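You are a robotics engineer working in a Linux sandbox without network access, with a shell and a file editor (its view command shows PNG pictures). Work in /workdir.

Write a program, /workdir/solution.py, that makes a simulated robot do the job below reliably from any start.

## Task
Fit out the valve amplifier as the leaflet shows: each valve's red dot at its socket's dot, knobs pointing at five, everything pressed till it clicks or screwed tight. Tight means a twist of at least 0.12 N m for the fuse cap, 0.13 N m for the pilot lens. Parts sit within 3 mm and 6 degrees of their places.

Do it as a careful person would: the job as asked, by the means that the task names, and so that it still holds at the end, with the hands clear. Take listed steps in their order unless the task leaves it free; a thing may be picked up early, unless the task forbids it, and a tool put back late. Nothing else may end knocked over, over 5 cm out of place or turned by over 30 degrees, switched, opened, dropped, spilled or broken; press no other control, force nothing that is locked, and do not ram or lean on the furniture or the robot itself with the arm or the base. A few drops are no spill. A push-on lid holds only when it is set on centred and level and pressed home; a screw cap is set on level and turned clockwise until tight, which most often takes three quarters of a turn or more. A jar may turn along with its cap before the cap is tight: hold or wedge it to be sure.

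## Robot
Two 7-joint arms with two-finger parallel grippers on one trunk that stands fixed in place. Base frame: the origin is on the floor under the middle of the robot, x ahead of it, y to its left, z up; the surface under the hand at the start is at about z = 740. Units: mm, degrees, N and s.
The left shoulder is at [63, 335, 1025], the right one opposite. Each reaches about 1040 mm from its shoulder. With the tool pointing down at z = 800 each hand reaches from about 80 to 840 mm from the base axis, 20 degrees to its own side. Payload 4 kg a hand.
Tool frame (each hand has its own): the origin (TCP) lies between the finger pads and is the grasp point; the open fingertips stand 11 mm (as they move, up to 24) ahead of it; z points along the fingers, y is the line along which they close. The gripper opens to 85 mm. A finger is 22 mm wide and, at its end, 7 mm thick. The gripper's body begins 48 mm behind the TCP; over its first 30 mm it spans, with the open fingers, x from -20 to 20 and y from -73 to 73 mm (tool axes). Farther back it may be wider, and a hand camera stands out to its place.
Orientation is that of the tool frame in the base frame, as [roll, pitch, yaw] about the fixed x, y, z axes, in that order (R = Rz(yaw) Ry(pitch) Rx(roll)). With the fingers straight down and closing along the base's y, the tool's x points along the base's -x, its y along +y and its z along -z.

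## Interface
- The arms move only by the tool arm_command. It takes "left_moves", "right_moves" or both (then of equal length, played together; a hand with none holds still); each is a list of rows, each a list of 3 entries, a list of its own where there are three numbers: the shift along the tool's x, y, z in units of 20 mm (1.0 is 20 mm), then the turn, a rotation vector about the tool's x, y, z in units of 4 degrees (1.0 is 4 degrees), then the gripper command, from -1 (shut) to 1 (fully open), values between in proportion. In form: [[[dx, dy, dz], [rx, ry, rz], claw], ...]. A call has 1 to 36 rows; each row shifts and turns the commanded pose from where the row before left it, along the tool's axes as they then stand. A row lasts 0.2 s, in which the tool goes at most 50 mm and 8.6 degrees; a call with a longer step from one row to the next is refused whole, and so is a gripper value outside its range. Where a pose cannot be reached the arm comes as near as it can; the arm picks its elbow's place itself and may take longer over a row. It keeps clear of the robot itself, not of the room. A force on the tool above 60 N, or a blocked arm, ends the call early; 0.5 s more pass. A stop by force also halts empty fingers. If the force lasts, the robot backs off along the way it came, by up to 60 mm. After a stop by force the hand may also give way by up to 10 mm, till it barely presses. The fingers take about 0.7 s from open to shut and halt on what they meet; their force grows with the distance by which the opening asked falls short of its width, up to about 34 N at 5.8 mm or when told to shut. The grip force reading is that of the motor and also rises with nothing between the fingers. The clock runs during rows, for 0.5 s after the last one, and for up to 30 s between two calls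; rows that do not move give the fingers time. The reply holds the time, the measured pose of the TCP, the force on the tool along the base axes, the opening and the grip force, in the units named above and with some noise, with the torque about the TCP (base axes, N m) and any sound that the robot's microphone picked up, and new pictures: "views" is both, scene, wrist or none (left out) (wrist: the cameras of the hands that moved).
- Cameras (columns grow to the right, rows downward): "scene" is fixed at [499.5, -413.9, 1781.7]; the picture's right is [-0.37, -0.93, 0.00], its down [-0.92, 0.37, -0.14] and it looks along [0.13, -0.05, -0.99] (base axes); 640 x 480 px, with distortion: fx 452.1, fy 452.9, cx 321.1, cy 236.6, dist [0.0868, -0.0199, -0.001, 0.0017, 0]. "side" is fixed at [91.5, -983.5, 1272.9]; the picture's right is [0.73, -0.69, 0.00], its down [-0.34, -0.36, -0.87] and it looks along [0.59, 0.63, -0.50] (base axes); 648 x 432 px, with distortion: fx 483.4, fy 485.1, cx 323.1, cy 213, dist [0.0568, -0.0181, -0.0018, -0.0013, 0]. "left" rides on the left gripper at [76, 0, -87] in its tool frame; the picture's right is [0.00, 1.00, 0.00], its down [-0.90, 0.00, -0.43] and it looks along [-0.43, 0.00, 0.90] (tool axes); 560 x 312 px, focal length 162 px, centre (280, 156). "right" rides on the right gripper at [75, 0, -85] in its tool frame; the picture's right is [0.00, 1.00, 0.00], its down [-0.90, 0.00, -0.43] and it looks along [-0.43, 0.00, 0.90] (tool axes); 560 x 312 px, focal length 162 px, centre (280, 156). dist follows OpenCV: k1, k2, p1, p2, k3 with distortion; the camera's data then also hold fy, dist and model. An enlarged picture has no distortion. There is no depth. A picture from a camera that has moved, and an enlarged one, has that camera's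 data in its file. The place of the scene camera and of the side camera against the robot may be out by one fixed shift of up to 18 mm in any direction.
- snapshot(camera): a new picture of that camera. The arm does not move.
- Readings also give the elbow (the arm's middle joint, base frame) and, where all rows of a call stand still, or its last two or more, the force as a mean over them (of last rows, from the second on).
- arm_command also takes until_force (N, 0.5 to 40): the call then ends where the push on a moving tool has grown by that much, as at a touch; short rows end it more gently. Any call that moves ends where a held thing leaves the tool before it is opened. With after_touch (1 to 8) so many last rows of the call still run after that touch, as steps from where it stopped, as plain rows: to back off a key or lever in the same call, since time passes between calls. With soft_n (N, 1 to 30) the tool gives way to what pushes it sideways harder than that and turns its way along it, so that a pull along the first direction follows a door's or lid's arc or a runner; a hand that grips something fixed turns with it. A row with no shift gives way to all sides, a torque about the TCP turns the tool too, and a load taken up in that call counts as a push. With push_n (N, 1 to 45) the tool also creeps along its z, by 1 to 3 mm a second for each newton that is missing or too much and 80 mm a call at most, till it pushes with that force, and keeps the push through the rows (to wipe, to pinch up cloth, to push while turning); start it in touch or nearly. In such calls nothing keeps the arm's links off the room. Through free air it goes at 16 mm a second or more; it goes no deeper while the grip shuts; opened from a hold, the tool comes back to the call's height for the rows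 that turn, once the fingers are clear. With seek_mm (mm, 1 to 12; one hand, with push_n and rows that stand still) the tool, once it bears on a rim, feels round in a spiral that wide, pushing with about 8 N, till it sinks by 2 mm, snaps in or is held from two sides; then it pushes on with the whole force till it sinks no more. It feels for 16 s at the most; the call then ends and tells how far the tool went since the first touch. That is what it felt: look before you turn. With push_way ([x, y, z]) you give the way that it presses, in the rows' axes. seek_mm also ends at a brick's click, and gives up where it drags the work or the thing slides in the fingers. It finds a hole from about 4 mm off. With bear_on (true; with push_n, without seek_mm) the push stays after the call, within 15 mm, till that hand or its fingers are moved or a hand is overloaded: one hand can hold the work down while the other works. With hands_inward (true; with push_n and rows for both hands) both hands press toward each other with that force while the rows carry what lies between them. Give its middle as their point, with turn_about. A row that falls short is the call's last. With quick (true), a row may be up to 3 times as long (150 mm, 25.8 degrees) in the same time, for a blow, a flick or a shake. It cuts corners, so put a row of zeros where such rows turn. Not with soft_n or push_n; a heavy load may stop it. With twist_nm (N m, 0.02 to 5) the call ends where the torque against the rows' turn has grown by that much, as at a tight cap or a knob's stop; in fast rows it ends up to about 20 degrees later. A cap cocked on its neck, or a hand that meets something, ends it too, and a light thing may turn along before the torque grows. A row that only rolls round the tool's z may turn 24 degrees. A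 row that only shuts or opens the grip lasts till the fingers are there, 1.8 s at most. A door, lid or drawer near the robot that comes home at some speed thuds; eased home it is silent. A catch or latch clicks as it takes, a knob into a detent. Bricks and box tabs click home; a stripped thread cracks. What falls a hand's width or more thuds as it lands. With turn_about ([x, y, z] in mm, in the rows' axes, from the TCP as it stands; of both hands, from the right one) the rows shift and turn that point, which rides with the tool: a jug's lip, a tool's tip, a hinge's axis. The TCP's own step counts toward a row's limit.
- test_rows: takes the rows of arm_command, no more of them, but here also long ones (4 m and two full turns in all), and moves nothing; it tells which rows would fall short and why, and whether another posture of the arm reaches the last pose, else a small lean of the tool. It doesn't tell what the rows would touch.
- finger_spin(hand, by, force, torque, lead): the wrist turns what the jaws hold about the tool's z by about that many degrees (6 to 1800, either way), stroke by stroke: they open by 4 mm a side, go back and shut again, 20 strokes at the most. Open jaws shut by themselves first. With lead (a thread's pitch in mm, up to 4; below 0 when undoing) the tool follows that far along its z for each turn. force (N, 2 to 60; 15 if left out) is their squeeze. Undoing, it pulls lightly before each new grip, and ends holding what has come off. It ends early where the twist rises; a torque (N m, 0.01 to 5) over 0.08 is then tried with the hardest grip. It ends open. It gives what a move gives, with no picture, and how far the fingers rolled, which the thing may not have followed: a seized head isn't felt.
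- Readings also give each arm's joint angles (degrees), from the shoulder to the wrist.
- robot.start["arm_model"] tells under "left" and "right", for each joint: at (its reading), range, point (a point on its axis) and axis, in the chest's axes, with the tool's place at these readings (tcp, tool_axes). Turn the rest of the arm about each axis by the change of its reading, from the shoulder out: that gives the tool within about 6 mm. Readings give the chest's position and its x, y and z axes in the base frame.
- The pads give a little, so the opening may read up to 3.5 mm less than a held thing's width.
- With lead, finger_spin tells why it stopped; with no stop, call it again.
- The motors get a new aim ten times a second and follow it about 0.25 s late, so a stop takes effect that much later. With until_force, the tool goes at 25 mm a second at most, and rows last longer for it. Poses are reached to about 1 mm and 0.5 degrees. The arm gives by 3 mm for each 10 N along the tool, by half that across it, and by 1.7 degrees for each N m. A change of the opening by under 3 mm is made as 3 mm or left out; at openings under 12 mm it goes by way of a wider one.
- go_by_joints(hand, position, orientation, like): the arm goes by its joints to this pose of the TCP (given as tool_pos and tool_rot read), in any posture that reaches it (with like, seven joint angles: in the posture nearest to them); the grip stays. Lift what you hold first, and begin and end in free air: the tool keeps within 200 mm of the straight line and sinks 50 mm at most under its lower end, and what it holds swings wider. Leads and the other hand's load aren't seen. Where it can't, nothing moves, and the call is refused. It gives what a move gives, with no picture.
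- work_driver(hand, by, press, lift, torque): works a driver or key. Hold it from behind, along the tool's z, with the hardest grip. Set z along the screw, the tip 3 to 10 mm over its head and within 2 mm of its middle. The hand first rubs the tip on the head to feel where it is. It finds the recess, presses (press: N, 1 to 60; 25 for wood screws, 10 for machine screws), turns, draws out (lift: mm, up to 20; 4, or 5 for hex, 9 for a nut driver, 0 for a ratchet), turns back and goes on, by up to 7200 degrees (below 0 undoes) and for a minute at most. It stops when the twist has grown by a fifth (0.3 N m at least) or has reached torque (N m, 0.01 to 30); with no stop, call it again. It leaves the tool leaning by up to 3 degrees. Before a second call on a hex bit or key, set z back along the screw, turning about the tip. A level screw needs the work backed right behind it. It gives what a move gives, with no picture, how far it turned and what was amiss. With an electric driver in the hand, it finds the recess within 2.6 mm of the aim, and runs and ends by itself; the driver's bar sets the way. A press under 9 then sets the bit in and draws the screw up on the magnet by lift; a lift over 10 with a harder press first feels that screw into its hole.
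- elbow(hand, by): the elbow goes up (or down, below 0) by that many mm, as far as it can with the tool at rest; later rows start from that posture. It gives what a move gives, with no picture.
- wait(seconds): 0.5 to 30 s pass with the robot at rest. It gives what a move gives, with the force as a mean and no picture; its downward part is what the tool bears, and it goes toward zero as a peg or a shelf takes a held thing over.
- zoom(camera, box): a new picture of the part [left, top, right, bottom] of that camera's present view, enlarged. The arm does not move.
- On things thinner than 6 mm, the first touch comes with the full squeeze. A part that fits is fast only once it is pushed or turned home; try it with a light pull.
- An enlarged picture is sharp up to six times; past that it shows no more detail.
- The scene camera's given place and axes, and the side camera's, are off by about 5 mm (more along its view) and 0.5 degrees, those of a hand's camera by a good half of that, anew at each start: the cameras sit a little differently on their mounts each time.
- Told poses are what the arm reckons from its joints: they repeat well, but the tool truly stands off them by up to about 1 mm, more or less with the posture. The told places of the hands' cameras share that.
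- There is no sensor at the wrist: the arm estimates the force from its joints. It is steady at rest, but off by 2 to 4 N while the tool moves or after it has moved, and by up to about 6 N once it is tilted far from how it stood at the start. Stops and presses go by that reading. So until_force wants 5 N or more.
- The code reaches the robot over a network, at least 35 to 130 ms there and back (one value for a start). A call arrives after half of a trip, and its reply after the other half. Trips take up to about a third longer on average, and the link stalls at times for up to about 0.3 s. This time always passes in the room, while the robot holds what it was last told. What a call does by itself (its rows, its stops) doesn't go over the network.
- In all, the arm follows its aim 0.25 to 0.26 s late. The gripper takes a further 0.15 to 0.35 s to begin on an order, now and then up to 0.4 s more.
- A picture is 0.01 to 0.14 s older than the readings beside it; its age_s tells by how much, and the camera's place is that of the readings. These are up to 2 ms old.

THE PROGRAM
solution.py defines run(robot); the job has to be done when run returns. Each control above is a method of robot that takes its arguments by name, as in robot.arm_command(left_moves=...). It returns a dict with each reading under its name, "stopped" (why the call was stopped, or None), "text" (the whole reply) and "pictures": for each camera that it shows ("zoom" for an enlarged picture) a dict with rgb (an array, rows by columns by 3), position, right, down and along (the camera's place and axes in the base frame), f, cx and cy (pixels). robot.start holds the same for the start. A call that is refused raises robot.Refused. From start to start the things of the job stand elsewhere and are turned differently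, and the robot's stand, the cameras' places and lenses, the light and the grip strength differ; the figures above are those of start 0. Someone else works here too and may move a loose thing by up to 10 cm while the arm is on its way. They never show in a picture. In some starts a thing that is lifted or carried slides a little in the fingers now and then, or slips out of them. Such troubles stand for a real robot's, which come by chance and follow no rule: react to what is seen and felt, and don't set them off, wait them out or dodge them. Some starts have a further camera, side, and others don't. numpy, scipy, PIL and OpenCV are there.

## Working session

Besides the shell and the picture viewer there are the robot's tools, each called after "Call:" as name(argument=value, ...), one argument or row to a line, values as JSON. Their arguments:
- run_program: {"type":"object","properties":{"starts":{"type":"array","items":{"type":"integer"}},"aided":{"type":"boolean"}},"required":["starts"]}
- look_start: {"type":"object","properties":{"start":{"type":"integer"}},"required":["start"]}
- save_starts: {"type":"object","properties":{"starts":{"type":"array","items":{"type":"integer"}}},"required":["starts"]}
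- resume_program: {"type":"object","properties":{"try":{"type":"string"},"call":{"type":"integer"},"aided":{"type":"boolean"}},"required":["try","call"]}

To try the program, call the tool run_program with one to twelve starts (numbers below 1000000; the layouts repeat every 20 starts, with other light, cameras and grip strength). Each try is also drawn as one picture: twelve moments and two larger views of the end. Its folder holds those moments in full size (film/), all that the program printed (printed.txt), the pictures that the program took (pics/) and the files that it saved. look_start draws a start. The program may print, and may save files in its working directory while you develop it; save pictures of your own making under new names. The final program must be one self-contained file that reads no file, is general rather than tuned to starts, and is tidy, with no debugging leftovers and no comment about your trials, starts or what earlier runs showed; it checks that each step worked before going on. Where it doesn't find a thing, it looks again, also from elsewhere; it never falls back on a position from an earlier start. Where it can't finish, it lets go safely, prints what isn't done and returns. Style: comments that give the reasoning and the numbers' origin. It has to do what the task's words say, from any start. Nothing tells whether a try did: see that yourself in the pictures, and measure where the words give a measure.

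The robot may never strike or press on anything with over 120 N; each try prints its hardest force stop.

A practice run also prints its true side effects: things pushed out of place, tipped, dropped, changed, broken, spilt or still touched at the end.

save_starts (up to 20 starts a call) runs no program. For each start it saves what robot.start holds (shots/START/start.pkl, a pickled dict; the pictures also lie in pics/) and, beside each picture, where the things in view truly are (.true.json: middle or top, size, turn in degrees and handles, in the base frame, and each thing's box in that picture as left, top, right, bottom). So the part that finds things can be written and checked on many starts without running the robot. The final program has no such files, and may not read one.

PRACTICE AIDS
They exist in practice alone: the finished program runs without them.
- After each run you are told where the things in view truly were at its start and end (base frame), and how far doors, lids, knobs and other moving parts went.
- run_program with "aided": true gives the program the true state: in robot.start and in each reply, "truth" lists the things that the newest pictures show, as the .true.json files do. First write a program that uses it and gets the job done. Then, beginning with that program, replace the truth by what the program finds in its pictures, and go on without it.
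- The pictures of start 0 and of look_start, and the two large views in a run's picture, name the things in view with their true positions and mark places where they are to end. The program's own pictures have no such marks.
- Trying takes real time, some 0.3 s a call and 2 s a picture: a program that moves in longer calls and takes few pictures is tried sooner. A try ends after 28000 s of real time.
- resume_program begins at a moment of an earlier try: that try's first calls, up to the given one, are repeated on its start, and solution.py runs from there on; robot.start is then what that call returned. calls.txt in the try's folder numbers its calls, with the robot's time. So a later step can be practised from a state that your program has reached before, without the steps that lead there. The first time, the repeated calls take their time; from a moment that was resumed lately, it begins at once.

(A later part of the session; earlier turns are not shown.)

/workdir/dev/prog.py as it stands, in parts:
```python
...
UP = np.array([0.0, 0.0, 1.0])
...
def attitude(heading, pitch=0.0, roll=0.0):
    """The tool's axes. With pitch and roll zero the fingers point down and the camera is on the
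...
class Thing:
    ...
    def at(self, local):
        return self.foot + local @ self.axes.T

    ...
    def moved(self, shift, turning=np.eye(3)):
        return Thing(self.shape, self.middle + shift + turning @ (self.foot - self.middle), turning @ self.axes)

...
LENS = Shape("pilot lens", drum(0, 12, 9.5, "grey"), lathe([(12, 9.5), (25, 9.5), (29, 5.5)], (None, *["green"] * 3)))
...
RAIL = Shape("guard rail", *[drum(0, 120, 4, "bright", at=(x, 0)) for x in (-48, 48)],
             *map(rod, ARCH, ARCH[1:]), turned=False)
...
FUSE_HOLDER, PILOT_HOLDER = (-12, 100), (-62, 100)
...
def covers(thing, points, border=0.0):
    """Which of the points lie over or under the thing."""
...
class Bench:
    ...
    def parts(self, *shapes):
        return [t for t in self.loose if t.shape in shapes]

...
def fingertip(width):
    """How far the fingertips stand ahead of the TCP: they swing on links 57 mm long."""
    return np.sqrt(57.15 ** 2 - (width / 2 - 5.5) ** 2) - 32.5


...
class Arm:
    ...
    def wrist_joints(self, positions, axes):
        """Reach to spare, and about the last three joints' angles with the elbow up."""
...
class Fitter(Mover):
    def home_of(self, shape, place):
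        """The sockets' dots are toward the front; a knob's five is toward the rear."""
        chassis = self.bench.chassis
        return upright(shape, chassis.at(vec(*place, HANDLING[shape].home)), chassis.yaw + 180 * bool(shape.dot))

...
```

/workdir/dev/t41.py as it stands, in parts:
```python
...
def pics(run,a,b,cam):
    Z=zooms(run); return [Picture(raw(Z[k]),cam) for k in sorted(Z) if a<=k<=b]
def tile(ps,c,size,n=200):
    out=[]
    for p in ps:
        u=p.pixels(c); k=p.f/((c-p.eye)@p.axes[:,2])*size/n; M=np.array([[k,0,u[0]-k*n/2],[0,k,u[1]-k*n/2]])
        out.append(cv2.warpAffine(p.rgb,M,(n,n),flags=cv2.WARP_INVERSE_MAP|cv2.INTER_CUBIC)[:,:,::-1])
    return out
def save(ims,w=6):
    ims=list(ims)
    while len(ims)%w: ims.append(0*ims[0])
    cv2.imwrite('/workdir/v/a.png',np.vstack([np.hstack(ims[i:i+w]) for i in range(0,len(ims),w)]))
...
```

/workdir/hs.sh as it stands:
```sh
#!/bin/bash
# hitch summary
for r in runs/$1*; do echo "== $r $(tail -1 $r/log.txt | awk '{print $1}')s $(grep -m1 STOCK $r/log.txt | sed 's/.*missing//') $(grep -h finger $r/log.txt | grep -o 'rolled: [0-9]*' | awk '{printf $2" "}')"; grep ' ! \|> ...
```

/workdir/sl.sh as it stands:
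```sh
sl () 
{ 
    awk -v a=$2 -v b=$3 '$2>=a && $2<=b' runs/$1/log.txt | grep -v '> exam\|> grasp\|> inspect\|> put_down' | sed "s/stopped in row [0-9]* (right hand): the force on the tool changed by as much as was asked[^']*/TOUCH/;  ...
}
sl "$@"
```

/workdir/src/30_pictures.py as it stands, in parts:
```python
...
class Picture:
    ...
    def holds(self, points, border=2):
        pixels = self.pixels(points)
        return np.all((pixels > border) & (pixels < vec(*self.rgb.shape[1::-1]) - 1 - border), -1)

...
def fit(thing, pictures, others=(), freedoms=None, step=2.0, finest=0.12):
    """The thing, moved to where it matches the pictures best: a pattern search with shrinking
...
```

```bash
cd /workdir && cat src/55_holds.py; ./sl.sh 067_start295 540 580; ls runs/067_start295 | head -50; cat dev/t31.py | head -30
```

```text
# ---------------------------------------------------------------- ways to hold a part

# width: between the pads. depths: of the fingertips below the top, the best first. home: the
# foot's height over the plate when fitted. entry: how much higher it may first touch something.
# loose: how much higher it may rest when it is in its hole. push: the force that takes it
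# home. ending: how one knows that it is there.
Handling = collections.namedtuple("Handling", "width depths home entry loose push ending")
HANDLING = {
    RECTIFIER: Handling(29, (34, 28, 22), 1.8, 12, 9, 30, "click"),
    POWER: Handling(31, (34, 28, 22), 1.8, 12, 9, 30, "click"),
    PREAMP: Handling(21, (28, 22, 17), 1.5, 14, 6, 22, "click"),
    CAN: Handling(29, (26, 20), 4.5, 54, 1.5, 22, "click"),
    KNOB: Handling(12, (9, 7), 4, 12, 2, 18, "click"),
    BULB: Handling(10.5, (11, 9), 0, 10, 1, 10, "depth"),
    FUSE: Handling(6.3, (8, 6), -11.5, 21, 11, 8, "depth"),
    CAP: Handling(19.5, (11,), 3.2, 19, 4, 6, "tight"),
    LENS: Handling(19, (18, 15), 3, 23, 6, 6, "tight"),
    RAIL: Handling(9.5, (19,), -19.5, 21, 19, 20, "depth"),  # its bar feels square: 8 mm over flats, 11 over corners
}
GAPS = (3.5, 6, 10)  # between each open finger and the part

# The tool's pose in the part's frame, the width between the pads, and the opening on the way there.
Hold = collections.namedtuple("Hold", "position axes width opening")


def way_in(axes):
    """The steepest direction, upward, that leaves the part midway between the fingers."""
    return unit(UP - axes[..., 1] * axes[..., 2:, 1])


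def rate_poses(positions, axes, width, arm, relief):
    """For each tool pose: what it costs to grip or let go there (infinite where the hand can't be),
    and the best opening."""
    costs, openings = np.full(positions.shape[:-1], np.inf), np.zeros(positions.shape[:-1])
    trial = arm.reaches(positions, axes) & arm.reaches(positions + 60 * UP, axes, 0.5) & (axes[..., 2, 2] < 0)
    trial[trial] = relief.room(hand_points(width), positions[trial], axes[trial]) > 0
    rise = 30 - relief.gaps(hand_points(width + 20), positions[trial], axes[trial], 10)  # on the way there
    trial[trial] = arm.reaches(positions[trial] + np.outer(rise, UP), axes[trial], 0)
    for gap in GAPS:
        points, room = hand_points(width, width + 2 * gap), np.zeros(trial.shape)
        room[trial] = relief.room(points, positions[trial], axes[trial])
        tilted = (room > 0) & (np.abs(axes[..., 2, 1]) > 0.1)
        on_the_way = positions[tilted] + 25 * way_in(axes[tilted])
        room[tilted] = np.minimum(room[tilted], relief.room(points, on_the_way, axes[tilted]))
        # Things are placed to about a millimetre, so the first few millimetres of room count most.
        cost = 10 / np.maximum(room, 1e-9) + 8 / gap
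        better = (room > 0) & (cost < costs)
        costs[better], openings[better] = cost[better], width + 2 * gap
        trial &= room > 0
    for position, shunned_axes in arm.shunned:
        costs += 6 * (np.linalg.norm(positions - position, axis=-1) < 8) * (np.sum(axes * shunned_axes, (-2, -1)) > 2.9)
    return costs + np.abs(arm.wrist_joints(positions, axes)[3]) / 150, openings


class Holds:
    """A table of holds. The fingers' middle line runs through `points`, and the tips reach `past` them."""

    def __init__(self, width, axes, points, past, costs):
        self.width, self.axes, self.costs = width, axes, costs
        self.positions = points - axes[..., 2] * (fingertip(width) - past)[..., None]

    def rate(self, part, arm, relief):
        return rate_poses(part.at(self.positions), part.axes @ self.axes, self.width, arm, relief)

    def best(self, costs, openings):
        """The least cost, with the holds' own added, and its hold."""
        costs = costs + self.costs
        i = np.unravel_index(costs.argmin(), costs.shape)
        return costs[i], Hold(self.positions[i], self.axes[i], self.width, openings[i])


@functools.lru_cache(None)
def top_holds(shape):
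    """Holds of a standing part, a row for each heading. The closing line stays level, or the pads
    would tilt the part. A valve feels eight-sided, with a corner at its dot, and turns in the
    fingers unless it is held by two flats. A part that is screwed has to be on the tool's axis."""
    if shape is RAIL:
        return rail_holds()
    how = HANDLING[shape]
    headings = np.arange(22.5, 360, 45) if shape.dot else np.arange(0, 360, 15) if shape.turned else vec(0, 180)
    pitch, depth = grid((0, 8, -8, 12, -12, 16, -16, 20, -20, 26, -26, 34, -34, 44, -44), how.depths).T
    past = np.minimum(10, 0.4 * depth)
    costs = np.abs(pitch) / 12 + (max(how.depths) - depth) / 10
    return Holds(how.width, attitude(headings[:, None], pitch), np.outer(shape.length - depth + past, UP), past, costs)


def sets_down(shape, hold, down):
    """Whether the hand, in this hold, stays above the bench when the part's direction `down` points down."""
    under = 0 if down[2] < -0.7 else shape.length if down[2] > 0.7 else shape.hull[:, 1].max()
    points = hand_points(hold.width, hold.width + 20)
    doubt = -0.06 * np.minimum(points[:, 2], 0)  # the hand may be 3 degrees off
    lowest = hold.position @ down + (points @ (hold.axes.T @ down) + doubt).max()
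    return lowest < under - 1.5 and abs(hold.axes[:, 1] @ down) < 0.1


def underside(hold):
    """The direction across the part that points down when it is laid down from this hold."""
    return level(azimuth_of(hold.axes[:, 2]))


@functools.lru_cache(None)
def side_holds(shape, down):
    """Holds across a part that lies with its azimuth `down` toward the bench, or stands on its head
    (None). Pitch counts from its top. Those that let it be stood up at once cost least, then those
    that let it be laid down. A knob may be caught by its skirt or by its pointer."""
    width, length = 31 if shape is KNOB else round(2 * shape.radius, 1), shape.length
    if down is None:
        spins, pitches = range(0, 360, 20), (126, 135, 145, 160, 180)
    else:
        spins, pitches = down + vec(0, 15, -15, 30, -30), (45, 54, 62, 70, 80, 90, 105, 120, 135)
    pasts = (8, 5, 2.5, 0.5) + ((-2, -4.5, -7, -9.5) if length < 35 else ())
    spin, flip, pitch, share, past = grid(spins, (0, 180), pitches, (0.3, 0.42, 0.55, 0.68, 0.8), pasts).T
    axes = attitude(spin + flip, np.where(flip, -pitch, pitch))
    # Only a corner of the pads, 22 mm wide, reaches round a thin part. They cover its axis between these two marks.
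    sine, cosine = np.sin(np.radians(pitch)) + 1e-9, np.abs(np.cos(np.radians(pitch))) + 1e-9
    lean = np.where(pitch < 90, 1, -1)
    near, far, deep = np.maximum(-past / cosine, -11 / sine), np.minimum(11 / sine, 16), past * sine + 11 * cosine
    heights = share * length - lean * (near + far) / 2
    toward_palm = np.where(pitch < 90, length - heights, heights) * cosine + shape.radius * sine
    on_skirt = share * length - (far - near) / 2 < (9 if shape is KNOB else length)
    fits = (deep > 0.4) & (toward_palm + past - fingertip(width) < 44) & on_skirt
    costs = np.abs(pitch - 65) / 20 + 6 * np.abs(share - 0.55)
    costs += np.minimum(np.exp(1 - past / 2.5), 2.5) + 1 / np.maximum(deep, 0.4)
    costs += 0 if down is None else np.abs(spin - down) / 15
    holds = Holds(width, axes[fits], np.outer(heights[fits], UP), past[fits], costs[fits])
    for i, hold in enumerate(Hold(*pose, width, 0) for pose in zip(holds.positions, holds.axes)):
        holds.costs[i] += 0 if sets_down(shape, hold, -UP) else 6 if sets_down(shape, hold, underside(hold)) else 12
    return holds


@functools.lru_cache(None)
def end_holds(shape, down):
    """Holds of a lying part by its two ends, for one that has no room beside it. The pads, 22 mm
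    wide, may be off its middle."""
    flip, lean, off, past = grid((1, -1), (0, 10, -10, 20, -20, 32, -32, 45, -45), (0, 3, -3, 6, -6), (6, 3, 0.8)).T
    closing, way = np.outer(flip, UP), level(down + lean)
    points = level(down + lean + 90) * off[:, None] + UP * shape.length / 2
    costs = 7 + np.abs(lean) / 20 + np.abs(off) / 3 + 3 / past
    return Holds(shape.length, np.stack([np.cross(closing, way), closing, way], -1), points, past, costs)


@functools.lru_cache(None)
def rail_holds():
    """Holds of a rail by the middle of its bar, a row for each lean along it. The stand is so far off
    that the hand may have to lean across the bar as well; the first column doesn't."""
    flip, pitch = grid((0, 180), (10, 18, 26, 34)).T
    roll = np.array(sorted(range(-30, 31, 2), key=abs))
    axes = attitude(flip[:, None], pitch[:, None], roll)
    costs = pitch[:, None] / 20 + np.abs(roll) / 4
    return Holds(HANDLING[RAIL].width, axes, UP * 136 + 0 * axes[..., 2], np.full(axes.shape[:2], 15.0), costs)


def far_holds(part, outward):
    """Holds of a part at the end of the arm's reach, with the fingers nearly in line with the forearm
    and their lowest corner just above the bench. A part that lies askew will turn between them."""
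    pitch, past, lift = grid(range(24, 60, 2), (6, 2), (2, 4, 7)).T
    axes, hull = attitude(outward, pitch), part.at(part.shape.hull)
    heights = hull[:, 2].min() + lift + 11 * np.sin(np.radians(pitch)) + past * np.cos(np.radians(pitch))
    points = part.middle + np.outer(heights - part.middle[2], UP)
    costs = 8 + pitch / 12 + 3 / past + lift / 10
    return Holds(np.ptp(hull @ level(outward + 90)), part.axes.T @ axes, part.local(points), past, costs)


def holds_for(part, shoulder):
    """The tables of holds that suit the part as it rests."""
    down, line = round(azimuth_of(-part.axes[2])), part.middle - shoulder
    if part.standing:
        tables = [top_holds(part.shape)]
    elif part.inverted:
        tables = [side_holds(part.shape, None)]
    else:
        tables = [side_holds(part.shape, down), end_holds(part.shape, down)]
    # Up to 850 mm from the shoulder the hand can still lean by as little as 25 degrees.
    if np.linalg.norm(line[:2]) > 850:
        tables.append(far_holds(part, azimuth_of(line)))
    return [holds for holds in tables if holds.width + 2 * max(GAPS) < 85]
544 < examine pilot lens [446.2 -568.3 754.8] yaw-150.0 s0.96
544 > install pilot lens [446.2 -568.3 754.8] yaw-150.0 s0.96 ([0. 0. 35.5], A[120. 0. 0.], 19, 39.00) pilot lens [677.4 -390.2 811.3] yaw0.1
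549 {until_force: 8} [446.5 -568.5 775.9] F [-0.2 -0.6 -1.1] w 39.2 []
552 {until_force: 8} [676.9 -389.6 859.3] F [-0.3 -0.6 -0.8] w 18.9 []
553 {until_force: 6.0} [677.6 -389.9 839.1] F [0.5 -1.2 1.3] w 18.9 [TOUCH]
558 ! install the pilot lens is not in its place
558 > recover the pilot lens is not in its place
558 > look_again (pilot lens [677.4 -390.2 811.3] yaw0.1)
560 STOCK missing {pilot lens: 1}
565 elbow {hand: right, by: 300} [510.4 -391.4 895.2] F [-0.9 -1.1 1.] w 85.1 [right hand out of reach, approached as far as the arm can: row 1]
577 elbow {hand: right, by: 300} [469.1 -290. 848.3] F [-1.5 1.2 -0.7] w 85.1 [right hand out of reach, approached as far as the arm can: row 1]
calls.txt
ck_128.pkl
ck_146.pkl
ck_163.pkl
ck_207.pkl
ck_223.pkl
ck_276.pkl
ck_346.pkl
ck_393.pkl
ck_445.pkl
ck_481.pkl
ck_502.pkl
ck_518.pkl
ck_560.pkl
ck_631.pkl
ck_698.pkl
ck_774.pkl
ck_810.pkl
ck_900.pkl
ck_937.pkl
elbow.txt
film
film.png
log.txt
pics
printed.txt
solution.py
from kit import *
import re
def zooms(run):
    calls=[int(l.split()[0]) for l in open(f'/workdir/runs/{run}/calls.txt') if l.strip().endswith('zoom')]
    fs=sorted(glob.glob(f'/workdir/runs/{run}/pics/*_zoom.json'),key=lambda f:int(os.path.basename(f).split('_')[0]))
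    assert len(calls)==len(fs),(len(calls),len(fs))
    return dict(zip(calls,fs))
def raw(f):
    d=json.load(open(f)); d['rgb']=cv2.imread(f[:-4]+'png')[:,:,::-1].copy(); return d
if __name__=='__main__':
  D=[]
  for run in sorted(os.path.basename(r) for r in glob.glob('/workdir/runs/03[89]_start*')):
    try: Z=zooms(run)
    except AssertionError as e: print(run,e); continue
    cks=sorted(glob.glob(f'/workdir/runs/{run}/ck_*.pkl'),key=lambda f:int(f.split('_')[-1][:-4]))
    if not cks: continue
    J=ck(cks[0].split('runs/')[1]); cam=J.arm.camera; ch=J.bench.chassis
    for l in open(f'/workdir/runs/{run}/log.txt'):
        m=re.match(r'\s*\d+\s+(\d+) < inspect (\w+) valve \[([^\]]*)\] yaw(\S+) .*\[T +\[([^\]]*)\] y(\S+) t(\d+)',l)
        if m:
            c=int(m[1]); z=[k for k in Z if k<=c][-2:]; mid=vec(*map(float,m[3].split())); T=mid+vec(*map(float,m[5].split()))
            D.append(dict(run=run,call=c,name=m[2]+' valve',files=[Z[k] for k in z],err=cam.error,neu=cam.neutral,foot=ch.foot,yaw=ch.yaw,T=T,Ty=float(m[6]),Tt=int(m[7]),old=float(m[4])))
    del J
  pickle.dump(D,open('/workdir/dev/insp.pkl','wb')); print(len(D))
```

```bash
cd /workdir/dev && cat > t70.py <<'E'
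from t41 import *
run='067_start295'
J=ck(run+'/ck_518.pkl'); cam=J.arm.camera; B=J.bench
P=pics(run,554,700,cam); print(len(P))
home=J.home_of(LENS,PILOT_HOLDER)
others=[B.chassis]+[t for t in B.fitted if not covers(home,t.foot[None])[0]]
for p in P[:1]:
    for dz in (0,2,4,5,6,8):
        f=fit(home.moved(dz*UP),[p],others); print(dz,f.score,f.foot-home.foot)
ims=tile([p for p in P if p.holds(home.middle)][:12],home.middle,70,300)
save(ims,6)
E
python t70.py
```

```text
56
0 1.5322244882635183 [-8. -2.  0.]
2 1.5160448383730185 [-7.6 -2.1  2. ]
4 1.5066281509978987 [-7.5 -2.   4. ]
5 1.5003021012283009 [-7.4 -2.   5. ]
6 1.4908319828766416 [-7.4 -1.9  6. ]
8 1.4700838400823373 [-7.2 -1.9  8. ]
```

View /workdir/v/a.png

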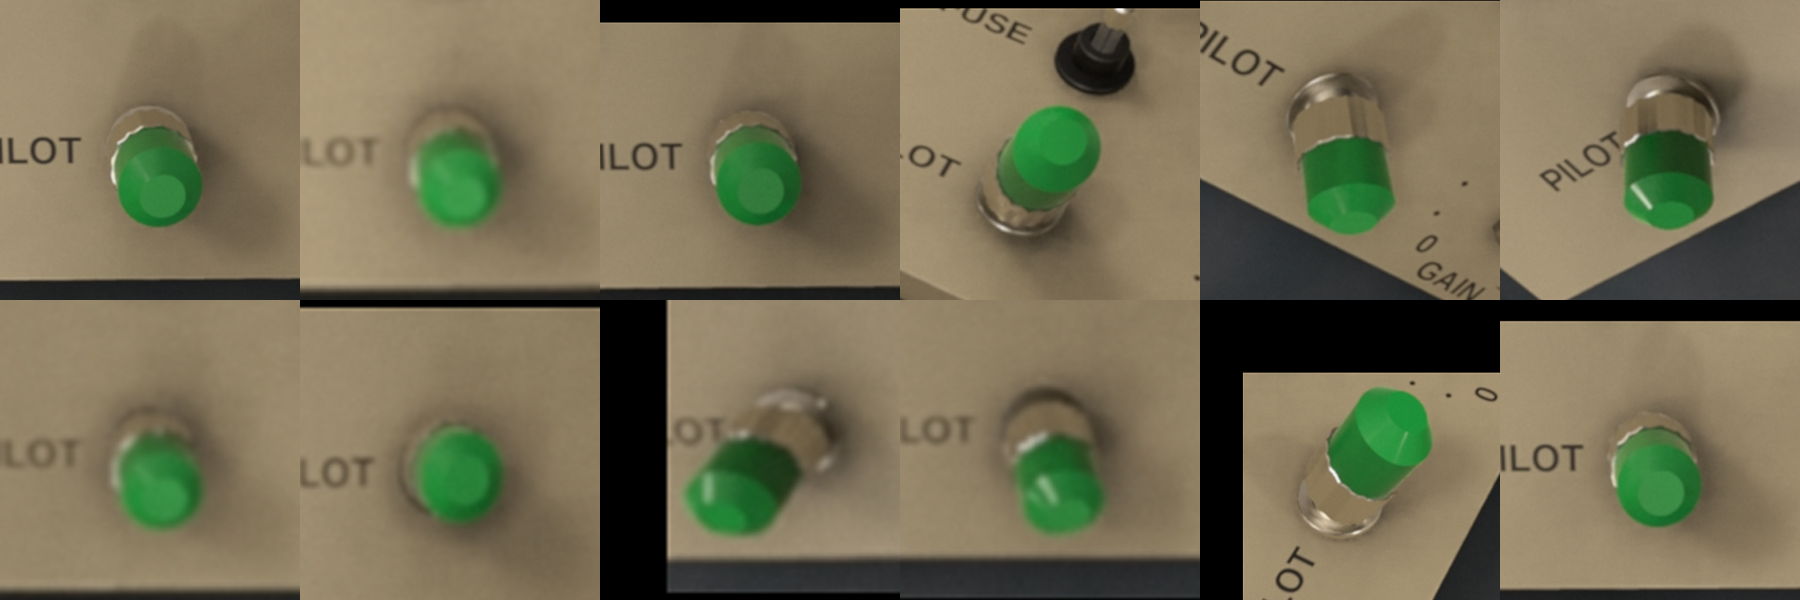

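```bash
cd /workdir && for r in runs/06[2-7]_start*; do [ -f $r/log.txt ] || continue; echo "$(basename $r): $(awk '/> install pilot lens/{f=1} /> install knob/{f=0} f' $r/log.txt | grep -E 'TOUCH|< inspect pilot lens|finger_spin' | sed -E 's/^ *[0-9]+ +//; s/F \[[^]]*\]//; s/\{until_force: 6.0\}/T/; s/< inspect pilot lens/I/; s/yaw[-0-9.]+//; s/\{hand.*lead: 1\}/S/' | cut -c1-70 | tr '\n' '|' | cut -c1-260)"; done
```

```text
062_start267: 681 I [ 677.6 -390.3  810.9]  s0.00|
062_start268: 1753 I [ 678.1 -389.9  811.3]  s0.00|
062_start269: 827 I [ 679.1 -390.3  811.5]  s0.00|
062_start270: 758 I [ 679.  -390.   811.3]  s0.00|
062_start271: 695 I [ 678.7 -389.2  811.6]  s0.00|
062_start272: 848 I [ 677.3 -389.4  810.9]  s0.00|
062_start273: 1219 I [ 678.  -389.9  811.1]  s0.00|
062_start274: 550 I [ 677.6 -390.1  810.5]  s0.00|
065_start275: 768 I [ 676.5 -390.6  811.5]  s0.00|776 I [ 676.3 -390.5  811.5]  s0.00|
065_start276: 
065_start277: 671 I [ 677.5 -388.2  811.2]  s0.00|679 I [ 677.6 -388.3  811.2]  s0.00|
065_start278: 968 I [ 678.4 -389.3  810.8]  s0.00|976 I [ 678.7 -389.5  810.8]  s0.00|
065_start279: 619 I [ 678.2 -389.9  811.3]  s0.00|627 I [ 677.9 -389.6  811.3]  s0.00|
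065_start280: 936 I [ 678.2 -390.1  811.2]  s0.00|944 I [ 678.2 -390.   811.2]  s0.00|
065_start281: 623 I [ 678.4 -389.6  811. ]  s0.00|631 I [ 678.6 -389.6  811. ]  s0.00|
065_start282: 643 I [ 677.8 -388.5  811.7]  s0.00|651 I [ 677.3 -388.5  811.7]  s0.00|
065_start283: 659 I [ 678.1 -389.5  810.6]  s0.00|667 I [ 677.9 -389.4  810.6]  s0.00|
065_start284: 699 I [ 682.5 -395.   811.6]  s0.00|707 I [ 677.9 -391.6  811.6]  s0.00|
066_start280: 910 I [ 678.  -389.9  811.2]  s0.00|918 I [ 678.2 -389.7  811.2]  s0.00|
067_start285: 523 I [ 678.2 -389.9  810.7]  s0.00|531 I [ 678.3 -389.5  810.7]  s0.00|
067_start286: 553 I [ 677.7 -390.5  811.7]  s0.00|561 I [ 677.8 -390.5  811.7]  s0.00|
067_start287: 565 I [ 677.2 -388.7  810.8]  s0.00|573 I [ 677.  -388.5  810.8]  s0.00|
067_start288: 675 I [ 677.7 -390.1  810.5]  s0.00|683 I [ 677.7 -389.9  810.5]  s0.00|
067_start289: 737 I [ 679.  -389.6  810.5]  s0.00|745 I [ 678.7 -389.6  810.5]  s0.00|
067_start290: 546 I [ 679.4 -389.9  810.1]  s0.00|554 I [ 679.3 -390.1  810.1]  s0.00|
067_start291: 601 I [ 679.4 -390.   811.1]  s0.00|609 I [ 679.3 -390.1  811.1]  s0.00|
067_start292: 594 I [ 678.3 -390.2  811. ]  s0.00|602 I [ 678.  -390.2  811. ]  s0.00|
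067_start293: 898 I [ 678.3 -389.   811. ]  s0.00|906 I [ 677.9 -388.6  811. ]  s0.00|
067_start294: 569 I [ 677.9 -389.3  811.1]  s0.00|577 I [ 677.5 -389.1  811.1]  s0.00|
067_start295: 
067_start296: 680 I [ 678.3 -390.   810. ]  s0.00|688 I [ 678.6 -390.1  810. ]  s0.00|
```

```bash
cd /workdir && ./sl.sh 065_start284 686 708; ./sl.sh 067_start294 555 578; for r in runs/06[2-7]_start*; do [ -f $r/log.txt ] || continue; n=$(basename $r); echo "$n: $(awk '/> install pilot lens/{f=1} /> install knob/{f=0} f' $r/log.txt | grep -E "until_force': 6" | sed -E 's/.*\} (\[[^]]*\]).*/\1/' | tr '\n' ' ' | cut -c1-200)"; done; grep -m3 until_force runs/067_start294/log.txt
```

```text
690 {until_force: 8} [443.7 -571.9 776.2] F [-0.9 -0.4 3.5] w 39.4 []
693 {until_force: 8} [677.6 -391.8 859.3] F [0.9 -0.4 1.1] w 18.7 []
694 {until_force: 6.0} [678.3 -391.8 839.3] F [-2.2 0.3 3.5] w 18.7 [TOUCH]
699 < inspect pilot lens [682.5 -395. 811.6] yaw-0.1
699 > screw pilot lens [677.9 -391.3 811.6] yaw-0.1 A[-0.1 0. -0.]
703 {until_force: 8} [677.6 -391.7 838.3] F [0.1 1.5 1.7] w 28.1 []
704 finger {hand: right, by: 1260, force: 15, torque: 0.2, lead: 1} [677.4 -391.3 838.1] F [-0.2 0. 1.1] w 28.5 [fingers rolled: 871.0, strokes: 7, stopped: the twist at the wrist rose to th
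707 < inspect pilot lens [677.9 -391.6 811.6] yaw-0.1
707 < install True
707 > fit_part fuse cap [727.9 -391.4 807.5] yaw-0.1
707 > install fuse cap [472. -843.6 750.8] yaw0.0 s1.69 ([0. 0. 34.], A[-45. 0. 0.], 19.50, 39.50) fuse cap [727.9 -391.4 807.5] yaw-0.1
555 < examine pilot lens [469. -620.5 754.6] yaw75.0 s1.08
555 > install pilot lens [469. -620.5 754.6] yaw75.0 s1.08 ([0. 0. 35.5], A[-105. 0. 0.], 19, 39.00) pilot lens [677.7 -389.3 811.1] yaw0.1
560 {until_force: 8} [469. -620.7 775.2] F [0.1 1.7 0.3] w 39.2 []
563 {until_force: 8} [677.4 -388.5 859.8] F [-0.4 0.1 0.] w 18.5 []
564 {until_force: 6.0} [677.6 -388.7 838.2] F [-1.1 1.1 0.6] w 18.5 [TOUCH]
569 < inspect pilot lens [677.9 -389.3 811.1] yaw0.1
573 {until_force: 8} [677.8 -389.6 837.8] F [-1.1 1.1 1.1] w 28.3 []
574 finger {hand: right, by: 1260, force: 15, torque: 0.2, lead: 1} [678.1 -388.7 836.1] F [-1.3 1.2 -0.5] w 28.3 [fingers rolled: 692.0, strokes: 6, stopped: the twist at the wrist rose to 
577 < inspect pilot lens [677.5 -389.1 811.1] yaw0.1
577 < install True
577 > fit_part fuse cap [727.7 -389.3 807.] yaw0.1
577 > install fuse cap [445.5 -776.6 750.3] yaw0.0 s1.67 ([0. 0. 34.], A[-45. 0. 0.], 19.50, 39.50) fuse cap [727.7 -389.3 807.] yaw0.1
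062_start267: [ 678.1 -389.9  833.7] [ 727.5 -390.6  836.5] 
062_start268: [ 678.7 -390.   834.3] [ 727.9 -390.2  832.5] 
062_start269: [ 679.5 -390.2  834.2] [ 729.5 -390.   832.7] 
062_start270: [ 679.3 -390.1  834.6] [ 729.2 -389.8  832.3] 
062_start271: [ 678.4 -389.   834.5] [ 728.3 -389.   832.7] 
062_start272: [ 676.9 -389.5  838.8] 
062_start273: [ 677.8 -389.1  838.7] [ 727.8 -389.6  832.6] 
062_start274: [ 677.4 -390.   833.6] [ 728.9 -390.9  835.6] 
065_start275: [ 677.1 -389.7  834.6] [ 727.4 -389.6  832.8] 
065_start276: 
065_start277: [ 678.  -388.4  833.5] [ 727.7 -388.3  831.6] 
065_start278: [ 678.3 -388.8  838.7] [ 727.7 -388.7  835.8] 
065_start279: [ 678.8 -389.5  834.2] [ 727.6 -389.7  832.8] 
065_start280: [ 677.7 -390.1  834.1] [ 728.7 -390.1  835.9] 
065_start281: [ 678.9 -389.4  833.9] [ 728.8 -389.6  829.7] 
065_start282: [ 677.7 -388.7  833.9] [ 727.8 -388.9  832.7] 
065_start283: [ 678.3 -388.7  838.4] [ 727.8 -388.3  835.7] 
065_start284: [ 678.3 -391.8  839.3] [ 729.7 -392.   836.8] 
066_start280: [ 678.1 -390.1  834.2] [ 727.4 -390.4  836.5] 
067_start285: [ 678.7 -389.7  833.2] [ 730.  -389.9  831.8] 
067_start286: [ 678.3 -389.9  834. ] [ 727.6 -389.8  833.2] 
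067_start287: [ 677.3 -388.9  838. ] [ 726.9 -387.9  836. ] 
067_start288: [ 678.3 -390.3  838.4] [ 727.8 -390.   831.4] 
067_start289: [ 679.1 -390.1  838.9] [ 728.7 -389.7  831.6] 
067_start290: [ 678.5 -389.8  833.9] [ 729.6 -389.8  831.7] 
067_start291: [ 679.1 -390.3  833.9] [ 728.8 -389.7  836.5] 
067_start292: [ 678.2 -390.   834.1] [ 728.5 -390.1  832.1] 
067_start293: [ 678.3 -389.6  839.1] [ 727.5 -388.9  831.9] 
067_start294: [ 677.6 -388.7  838.2] [ 727.9 -389.4  832.2] 
067_start295: [ 677.6 -389.9  839.1] 
067_start296: [ 678.3 -390.   838.5] [ 728.2 -390.9  831.2] 
 588 142       arm_co {'until_force': 8} [ 701.7 -186.1  823.2] F [0.9 1.2 0.7] w 49.3 []
 592 145       arm_co {'until_force': 8} [ 792.9 -439.   886.5] F [1.2 0.7 0.5] w 28.0 []
 593 146       arm_co {'until_force': 6.0} [ 793.8 -438.7  878.9] F [1.2 1.  0.9] w 28.0 ['stopped in row 9 (right hand): the force on the tool changed by as much as was asked; the commanded pose now l']
```

```bash
cd /workdir && ./sl.sh 067_start296 760 800 | cut -c1-220; ls runs/067_start296/ck_*; for r in runs/06[2-7]_start*; do [ -f $r/log.txt ] || continue; echo "$(basename $r): $(grep -E '> install guard' $r/log.txt | sed -E 's/.*install guard rail (\[[^]]*\]).*(A\[[^]]*\]).*/\1 \2/' | tr '\n' ' ')"; done
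```

```text
760 < inspect knob [674.9 -590.1 807.1] yaw-0.8
760 < install True
760 > fit_part guard rail [739.7 -657.5 843.] yaw-0.1
762 < examine guard rail [845.1 -174.8 813.] yaw92.2 s1.20
764 < examine guard rail [797.1 -176.1 813.] yaw92.2 s1.17
764 > install guard rail [797.1 -176.1 813.] yaw92.2 s1.17 ([-4.2 1.2 144.6], A[0. 26. -8.], 9.50, 29.50) guard rail [739.7 -657.5 843.] yaw-0.1
767 elbow {hand: right, by: 300} [792.1 -181.1 928.8] F [2. -0.5 -1.4] w 30.0 [right hand out of reach, approached as far as the arm can: row 1]
770 {until_force: 8} [796.2 -179.8 887.2] F [1.8 0.4 -0.3] w 30.0 []
776 {until_force: 8} [735.2 -657.4 941.3] F [2.6 -2.5 1.] w 8.0 []
777 {until_force: 6.0} [736.2 -657.2 940.4] F [3. -2.8 1.9] w 8.0 [TOUCH]
779 {until_force: 6.0} [735.5 -658.9 940.1] F [3.1 -2.3 2.7] w 8.0 [TOUCH]
781 {until_force: 6.0} [736.1 -655.9 940.1] F [3.2 -1.5 0.6] w 8.0 [TOUCH]
783 {until_force: 6.0} [736.7 -658.7 940.1] F [3.4 0.1 0.6] w 8.0 [TOUCH]
785 {until_force: 6.0} [735.7 -658.3 939.8] F [3.4 -1.8 0.6] w 8.0 [TOUCH]
787 {until_force: 6.0} [734.9 -656.7 939.5] F [3.9 -2.9 0.8] w 8.0 [TOUCH]
789 {until_force: 6.0} [736.2 -660.6 939.5] F [3.6 -1.7 1.4] w 8.0 [TOUCH]
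791 {until_force: 6.0} [736.1 -654.9 938.8] F [2.5 -2.5 1.7] w 8.0 [TOUCH]
793 {until_force: 6.0} [737.1 -656.7 939.2] F [2.6 -2.3 0.4] w 8.0 [TOUCH]
795 {until_force: 6.0} [735.5 -655.4 939.] F [2.6 -2.2 0.3] w 8.0 [TOUCH]
797 {until_force: 6.0} [734.7 -657.8 939.] F [1.5 -2.8 1.4] w 8.0 [TOUCH]
799 {until_force: 6.0} [737.4 -657.9 938.8] F [3.1 -3. 1.1] w 8.0 [TOUCH]
runs/067_start296/ck_1012.pkl
runs/067_start296/ck_1041.pkl
runs/067_start296/ck_1068.pkl
runs/067_start296/ck_1096.pkl
runs/067_start296/ck_1122.pkl
runs/067_start296/ck_1150.pkl
runs/067_start296/ck_135.pkl
runs/067_start296/ck_152.pkl
runs/067_start296/ck_197.pkl
runs/067_start296/ck_248.pkl
runs/067_start296/ck_264.pkl
runs/067_start296/ck_326.pkl
runs/067_start296/ck_341.pkl
runs/067_start296/ck_380.pkl
runs/067_start296/ck_399.pkl
runs/067_start296/ck_445.pkl
runs/067_start296/ck_483.pkl
runs/067_start296/ck_531.pkl
runs/067_start296/ck_577.pkl
runs/067_start296/ck_598.pkl
runs/067_start296/ck_616.pkl
runs/067_start296/ck_688.pkl
runs/067_start296/ck_710.pkl
runs/067_start296/ck_728.pkl
runs/067_start296/ck_744.pkl
runs/067_start296/ck_760.pkl
runs/067_start296/ck_984.pkl
062_start267: [ 787.5 -179.2  813.9] A[-180.   18.   -8.] [ 850.2 -170.8  813.9] A[-180.   18.  -20.] 
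062_start268: [ 779.3 -193.3  814.3] A[ 0. 26.  0.] [ 827.3 -198.5  814.3] A[  0.  26. -10.] 
062_start269: [ 788.6 -200.3  814.5] A[ 0. 18. -8.] [ 857.7 -195.6  814.5] A[  0.  10. -20.] 
062_start270: [ 783.3 -196.6  814.3] A[ 0. 26. -2.] [ 831.9 -200.7  814.3] A[  0.  18. -12.] 
062_start271: [ 780.9 -175.9  814.6] A[-180.   26.    0.] [ 827.9 -186.3  814.6] A[-180.   26.   -8.] 
062_start272: [ 754.5 -218.7  813.9] A[ 0. 18.  0.] [ 799.4 -200.7  813.9] A[ 0. 26.  6.] 
062_start273: [ 792.  -221.7  814.1] A[ 0. 18. -6.] [ 858.8 -223.1  814.1] A[  0.  10. -20.] 
062_start274: [ 792.1 -167.5  813.5] A[-180.   26.   -4.] [ 842.  -173.2  813.5] A[-180.   18.  -14.] 
065_start275: [ 794.6 -222.4  814.5] A[ 0. 18. -8.] [ 864.2 -218.2  814.5] A[  0.  10. -20.] 
065_start276: 
065_start277: [ 797.5 -201.8  814.2] A[ 0. 18. 10.] [ 846.1 -189.5  814.2] A[ 0. 10. 18.] 
065_start278: [ 791.  -210.5  813.8] A[-180.   18.   -6.] [ 847.8 -210.1  813.8] A[-180.   10.  -18.] 
065_start279: [ 790.9 -180.8  814.3] A[ 0. 18. -8.] 
065_start280: 
065_start281: [ 773.5 -174.4  814. ] A[-180.   18.    0.] [ 819.6 -189.2  814. ] A[-180.   26.   -4.] 
065_start282: [ 712.7 -209.9  814.7] A[-180.   18.    0.] [ 760.5 -205.4  814.7] A[-180.   10.   -4.] 
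065_start283: [ 793.7 -207.8  813.6] A[-180.   18.   10.] [ 846.6 -196.8  813.6] A[-180.   10.   20.] 
065_start284: [ 816.7 -203.6  814.6] A[-180.   18.  -10.] [ 856.5 -206.3  814.6] A[-180.   10.  -18.] 
066_start280: [ 804.4 -179.   814.2] A[-180.   26.   -8.] [ 860.8 -179.9  814.2] A[-180.   10.  -20.] 
067_start285: [ 788.6 -194.5  813.7] A[-180.   26.   -6.] [ 842.6 -193.8  813.7] A[-180.   18.  -16.] 
067_start286: [ 803.8 -199.9  814.7] A[-180.   18.  -10.] [ 859.7 -196.7  814.7] A[-180.   10.  -20.] 
067_start287: [ 786.8 -178.2  813.8] A[-180.   18.   -8.] [ 846.5 -170.3  813.8] A[-180.   10.  -20.] 
067_start288: [ 778.2 -193.6  813.5] A[ 0. 26.  0.] [ 826.2 -198.7  813.5] A[  0.  26. -10.] 
067_start289: [ 788.  -199.9  813.5] A[ 0. 18. -8.] [ 848.4 -196.7  813.5] A[  0.  10. -18.] 
067_start290: [ 783.2 -197.   813.1] A[ 0. 26. -2.] [ 832.6 -199.9  813.1] A[  0.  18. -12.] 
067_start291: [ 782.  -176.5  814.1] A[ 0. 26.  0.] [ 829.1 -186.3  814.1] A[ 0. 26. -8.] 
067_start292: [ 755.4 -218.9  814. ] A[-180.   18.    0.] [ 800.  -201.1  814. ] A[-180.   26.    6.] 
067_start293: [ 791.2 -221.4  814. ] A[ 0. 18. -6.] [ 845.7 -221.7  814. ] A[  0.  10. -18.] 
067_start294: [ 792.  -166.5  814.1] A[-180.   26.   -4.] [ 842.9 -173.   814.1] A[-180.   26.  -14.] 
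067_start295: 
067_start296: [ 797.1 -176.1  813. ] A[ 0. 26. -8.] 
```

```bash
cd /workdir/dev && cat > t71.py <<'E'
from t41 import *
J=ck('067_start296/ck_760.pkl'); B=J.bench; arm=J.arm
for t in B.loose: print(t.shape.name,t.foot,t.yaw)
print(arm.shoulder, arm.links)
rail=min(B.parts(RAIL),key=lambda r:r.foot[0])
for pitch in (10,18,26,34):
  for roll in (0,-4,-8):
    a=attitude(0,pitch,roll); p=UP*136-a[:,2]*(fingertip(9.5)-15)
    pos,ax=rail.at(p),rail.axes@a
    print(pitch,roll,[np.round(arm.wrist_joints(pos+dz*UP,ax),0) for dz in (0,30,60)])
E
python t71.py; cd ..; grep -c "install guard" runs/065_start279/log.txt; tail -5 runs/065_start279/printed.txt | cut -c1-300
```

```text
valve rack [ 646.  -214.6  739. ] 179.8679989247071
rail stand [ 821.3 -175.2  739. ] 2.0852868087905647
fuse block [ 611.1 -754.5  739. ] 76.14232238102389
guard rail [ 845.1 -174.1  743. ] 92.33168235075856
guard rail [ 797.1 -176.1  743. ] 92.24955050340519
[  60.1 -329.8 1024.6] [420.8 314.4 309.5]
10 0 [array([-29., -10., 102.,  83.]), array([-36., -10., 104.,  82.]), array([-45., -10., 106.,  82.])]
10 -4 [array([ -8., -10.,  98.,  83.]), array([-15., -10., 100.,  83.]), array([-24., -10., 102.,  82.])]
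10 -8 [array([14., -9., 82., 86.]), array([ 6., -9., 88., 85.]), array([-2., -9., 99., 83.])]
18 0 [array([-24., -18., 101.,  84.]), array([-31., -18., 103.,  84.]), array([-39., -19., 105.,  83.])]
18 -4 [array([ -3., -18.,  97.,  85.]), array([-10., -18.,  99.,  85.]), array([-18., -18., 101.,  84.])]
18 -8 [array([ 18., -18.,  80.,  91.]), array([ 11., -18.,  85.,  89.]), array([  2., -18.,  93.,  87.])]
26 0 [array([-21., -26., 100.,  86.]), array([-27., -27., 102.,  85.]), array([-34., -27., 104.,  84.])]
26 -4 [array([ -1., -26.,  97.,  88.]), array([ -7., -26.,  99.,  87.]), array([-15., -27., 101.,  86.])]
26 -8 [array([ 19., -27.,  80.,  96.]), array([ 13., -26.,  84.,  94.]), array([  5., -26.,  91.,  91.])]
34 0 [array([-19., -34., 100.,  88.]), array([-24., -35., 102.,  87.]), array([-30., -35., 103.,  86.])]
34 -4 [array([ -0., -34.,  97.,  91.]), array([ -6., -35.,  99.,  89.]), array([-12., -35., 100.,  88.])]
34 -8 [array([ 18., -35.,  81., 101.]), array([ 13., -35.,  85.,  98.]), array([  6., -34.,  90.,  95.])]
1
```

View /workdir/runs/067_start296/film.png

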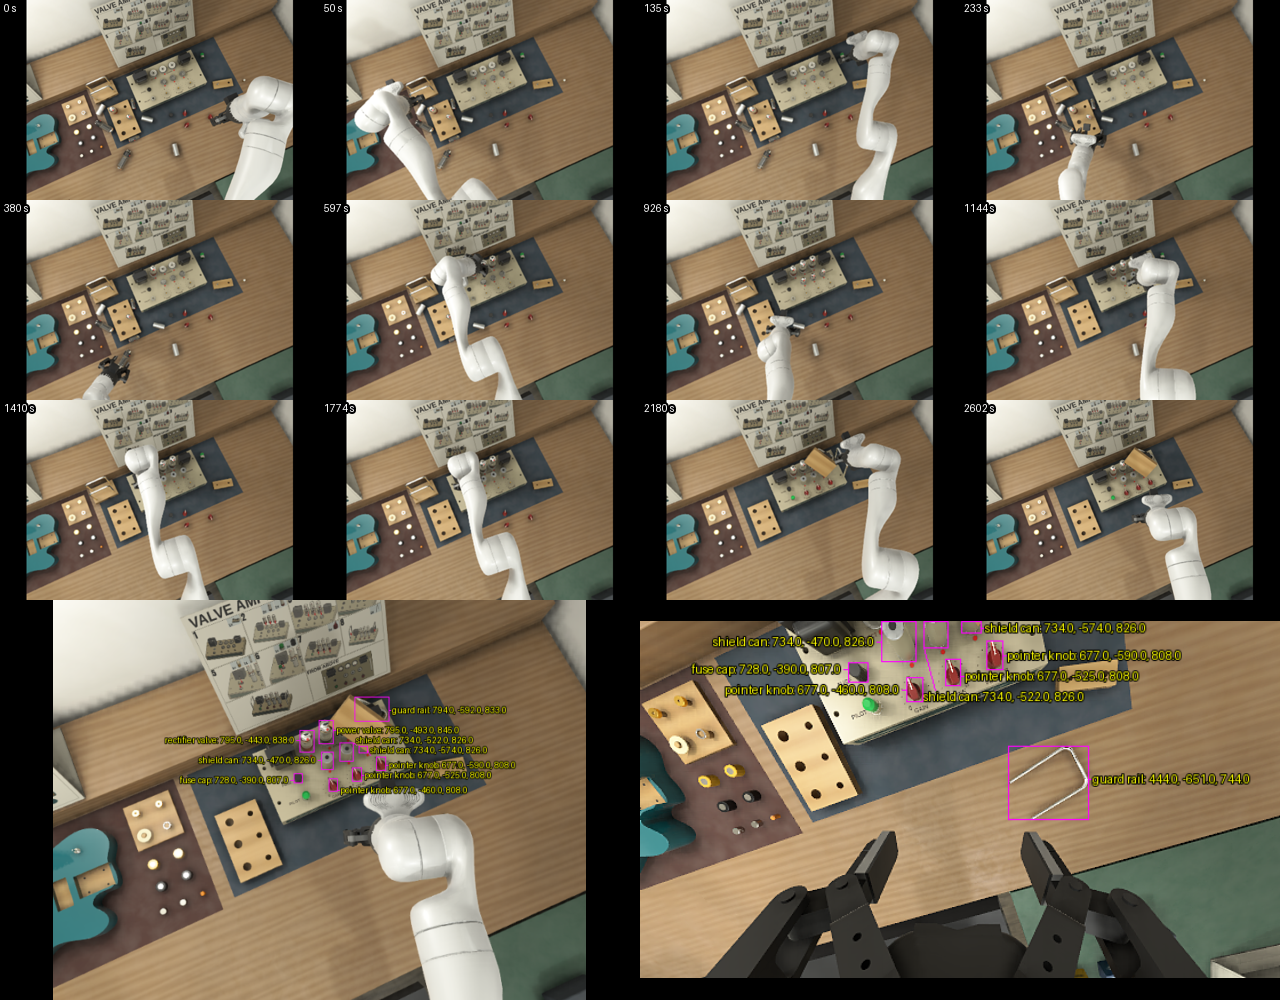

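```bash
cd /workdir && tail -12 runs/065_start279/log.txt | cut -c1-220; cat runs/065_start279/printed.txt | tail -5; tail -3 runs/065_start279/calls.txt; cat exp/job.py | head -80; cat dev/ed.py
```

```text
1119 983 > look_again () (guard rail)
1125 993       elbow {'hand': 'right', 'by': 300} [ 548.5 -139.5  997.8] F [ 1.4 -1.1 -2.3] w 85.1 ['right hand out of reach, approached as far as the arm can: row 1']
1138 1009 STOCK missing {'rail stand': 1, 'guard rail': 2}
1144 1017       elbow {'hand': 'right', 'by': 300} [ 317.9 -200.1  998. ] F [ 1.4 -1.  -1.1] w 85.1 ['right hand out of reach, approached as far as the arm can: row 1']
1157 1035 STOCK missing {'rail stand': 1, 'guard rail': 2}
1157 1035 > look_again () (guard rail)
1166 1049       elbow {'hand': 'right', 'by': 300} [ 547.9 -599.2  996.6] F [ 1.5 -1.8 -1.2] w 85.1 ['right hand out of reach, approached as far as the arm can: row 1']
1175 1061 STOCK missing {'rail stand': 1, 'guard rail': 2}
1180 1069       elbow {'hand': 'right', 'by': 300} [ 318.  -199.8  998.5] F [ 1.3 -0.8 -1.9] w 85.1 ['right hand out of reach, approached as far as the arm can: row 1']
1193 1088 STOCK missing {'rail stand': 1, 'guard rail': 2}
1193 1088 ! fit_part no guard rail could be found
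1193 1088 GAVE UP guard rail no guard rail could be found
1087 2238.1 s arm_command
1088 2238.2 s zoom
1089 2244.7 s arm_command
trace(Arm,"untwist"); trace(Scout,"examine","look_again"); trace(Mover,'grasp','put_down','nudge','restage'); trace(Fitter,'install','inspect','recover','make_room','fit_part')
_fp=Fitter.fit_part
def fit_part(s,h): _fp(s,h); save(s,'ck_%d.pkl'%DEV.calls)
Fitter.fit_part=fit_part
_ts=Scout.take_stock
def take_stock(s,*a):
    _ts(s,*a); say('STOCK missing',{k.name:s.bench.missing(k) for k in {**HOLDERS,**KIT} if s.bench.missing(k)}); save(s,'ck_%d.pkl'%DEV.calls)
Scout.take_stock=take_stock
def spy(s):
    if not DEV.truth or not s.held: return
    DEV.snapshot(camera='right'); c=s.carried(); T=[x for x in DEV.truth if x['name'][-4:]==c.shape.name[-4:] and np.linalg.norm(vec(*x['centre'])-c.middle)<40]
    say('INHAND',c.shape.name,'A',angles_of(s.arm.axes),'w',s.arm.width,[(vec(*x['centre'])-c.middle,x['yaw'],x['tilt']) for x in T],'yaw %.0f'%c.yaw)
    DEV.known[:]=[o for o in DEV.known if np.linalg.norm(vec(*o['centre'])-c.middle)>40 or o['name'][-4:]!=c.shape.name[-4:]]
_tv=Scout.travel
def travel(s,*a): _tv(s,*a); spy(s)
Scout.travel=travel
_run=run
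def run(robot):
    DEV.__init__(robot); r=open('/workdir/dev/resume.txt').read().split(); DEV.verbose='v' in r
    try:
        if robot.start['clock']>0:
            J=restore('/workdir/runs/%s/ck_%s.pkl'%tuple(r[:2])); J=J[0] if isinstance(J,tuple) else J; DEV.calls=int(r[1]); J.__class__=Fitter; J.arm.clicked=False; J.arm.joints=robot.start['right_joint angles']
            for s in STEPS[len(J.bench.fitted):]: J.fit_part(J.home_of(*s))
        else: _run(DEV)
    except Exception: say('CRASH',traceback.format_exc()[-900:]); print('CRASH')
import os
def full(path):
    return '/workdir/'+path if os.path.exists('/workdir/'+path) else '/workdir/src/'+path+'.py'
def sub(path,old,new,n=1):
    path=full(path); s=open(path).read(); assert s.count(old)>=1,(path,old); open(path,'w').write(s.replace(old,new,n))
def between(path,a,b,new):
    path=full(path); s=open(path).read(); i=s.index(a); j=s.index(b,i) if b else len(s); open(path,'w').write(s[:i]+new+s[j:])
```

```bash
cd /workdir && ./sl.sh 065_start279 850 985 | grep -v "until_force: 6.0" | cut -c1-230; ./hs.sh 065 | cut -c1-200 | grep -A6 279
```

```text
898 ! install the guard rail does not find its holes
898 > recover the guard rail does not find its holes
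901 {until_force: 5} [441.8 -570.8 893.6] F [0.7 -0.8 -0.4] w 8.1 [TOUCH]
906 ! put_down the guard rail did not stay where it was put
906 > look_again (guard rail [444.9 -569.7 810.3] yaw15.0)
925 STOCK missing {guard rail: 1}
941 elbow {hand: right, by: 300} [548.7 -598.7 997.1] F [1. -0.5 -0.7] w 85.1 [right hand out of reach, approached as far as the arm can: row 1]
954 STOCK missing {rail stand: 1, guard rail: 2}
970 elbow {hand: right, by: 300} [489.5 -659.1 996.5] F [1. -1.5 -2.5] w 85.1 [right hand out of reach, approached as far as the arm can: row 1]
983 STOCK missing {rail stand: 1, guard rail: 2}
983 > look_again () (guard rail)
== runs/065_start279 1193s  {} 682 721 
398 ! grasp the shield can is no longer where it was
485 ! install the held thing left the tool
485 > recover the held thing left the tool
898 ! install the guard rail does not find its holes
906 ! put_down the guard rail did not stay where it was put
1088 ! fit_part no guard rail could be found
```

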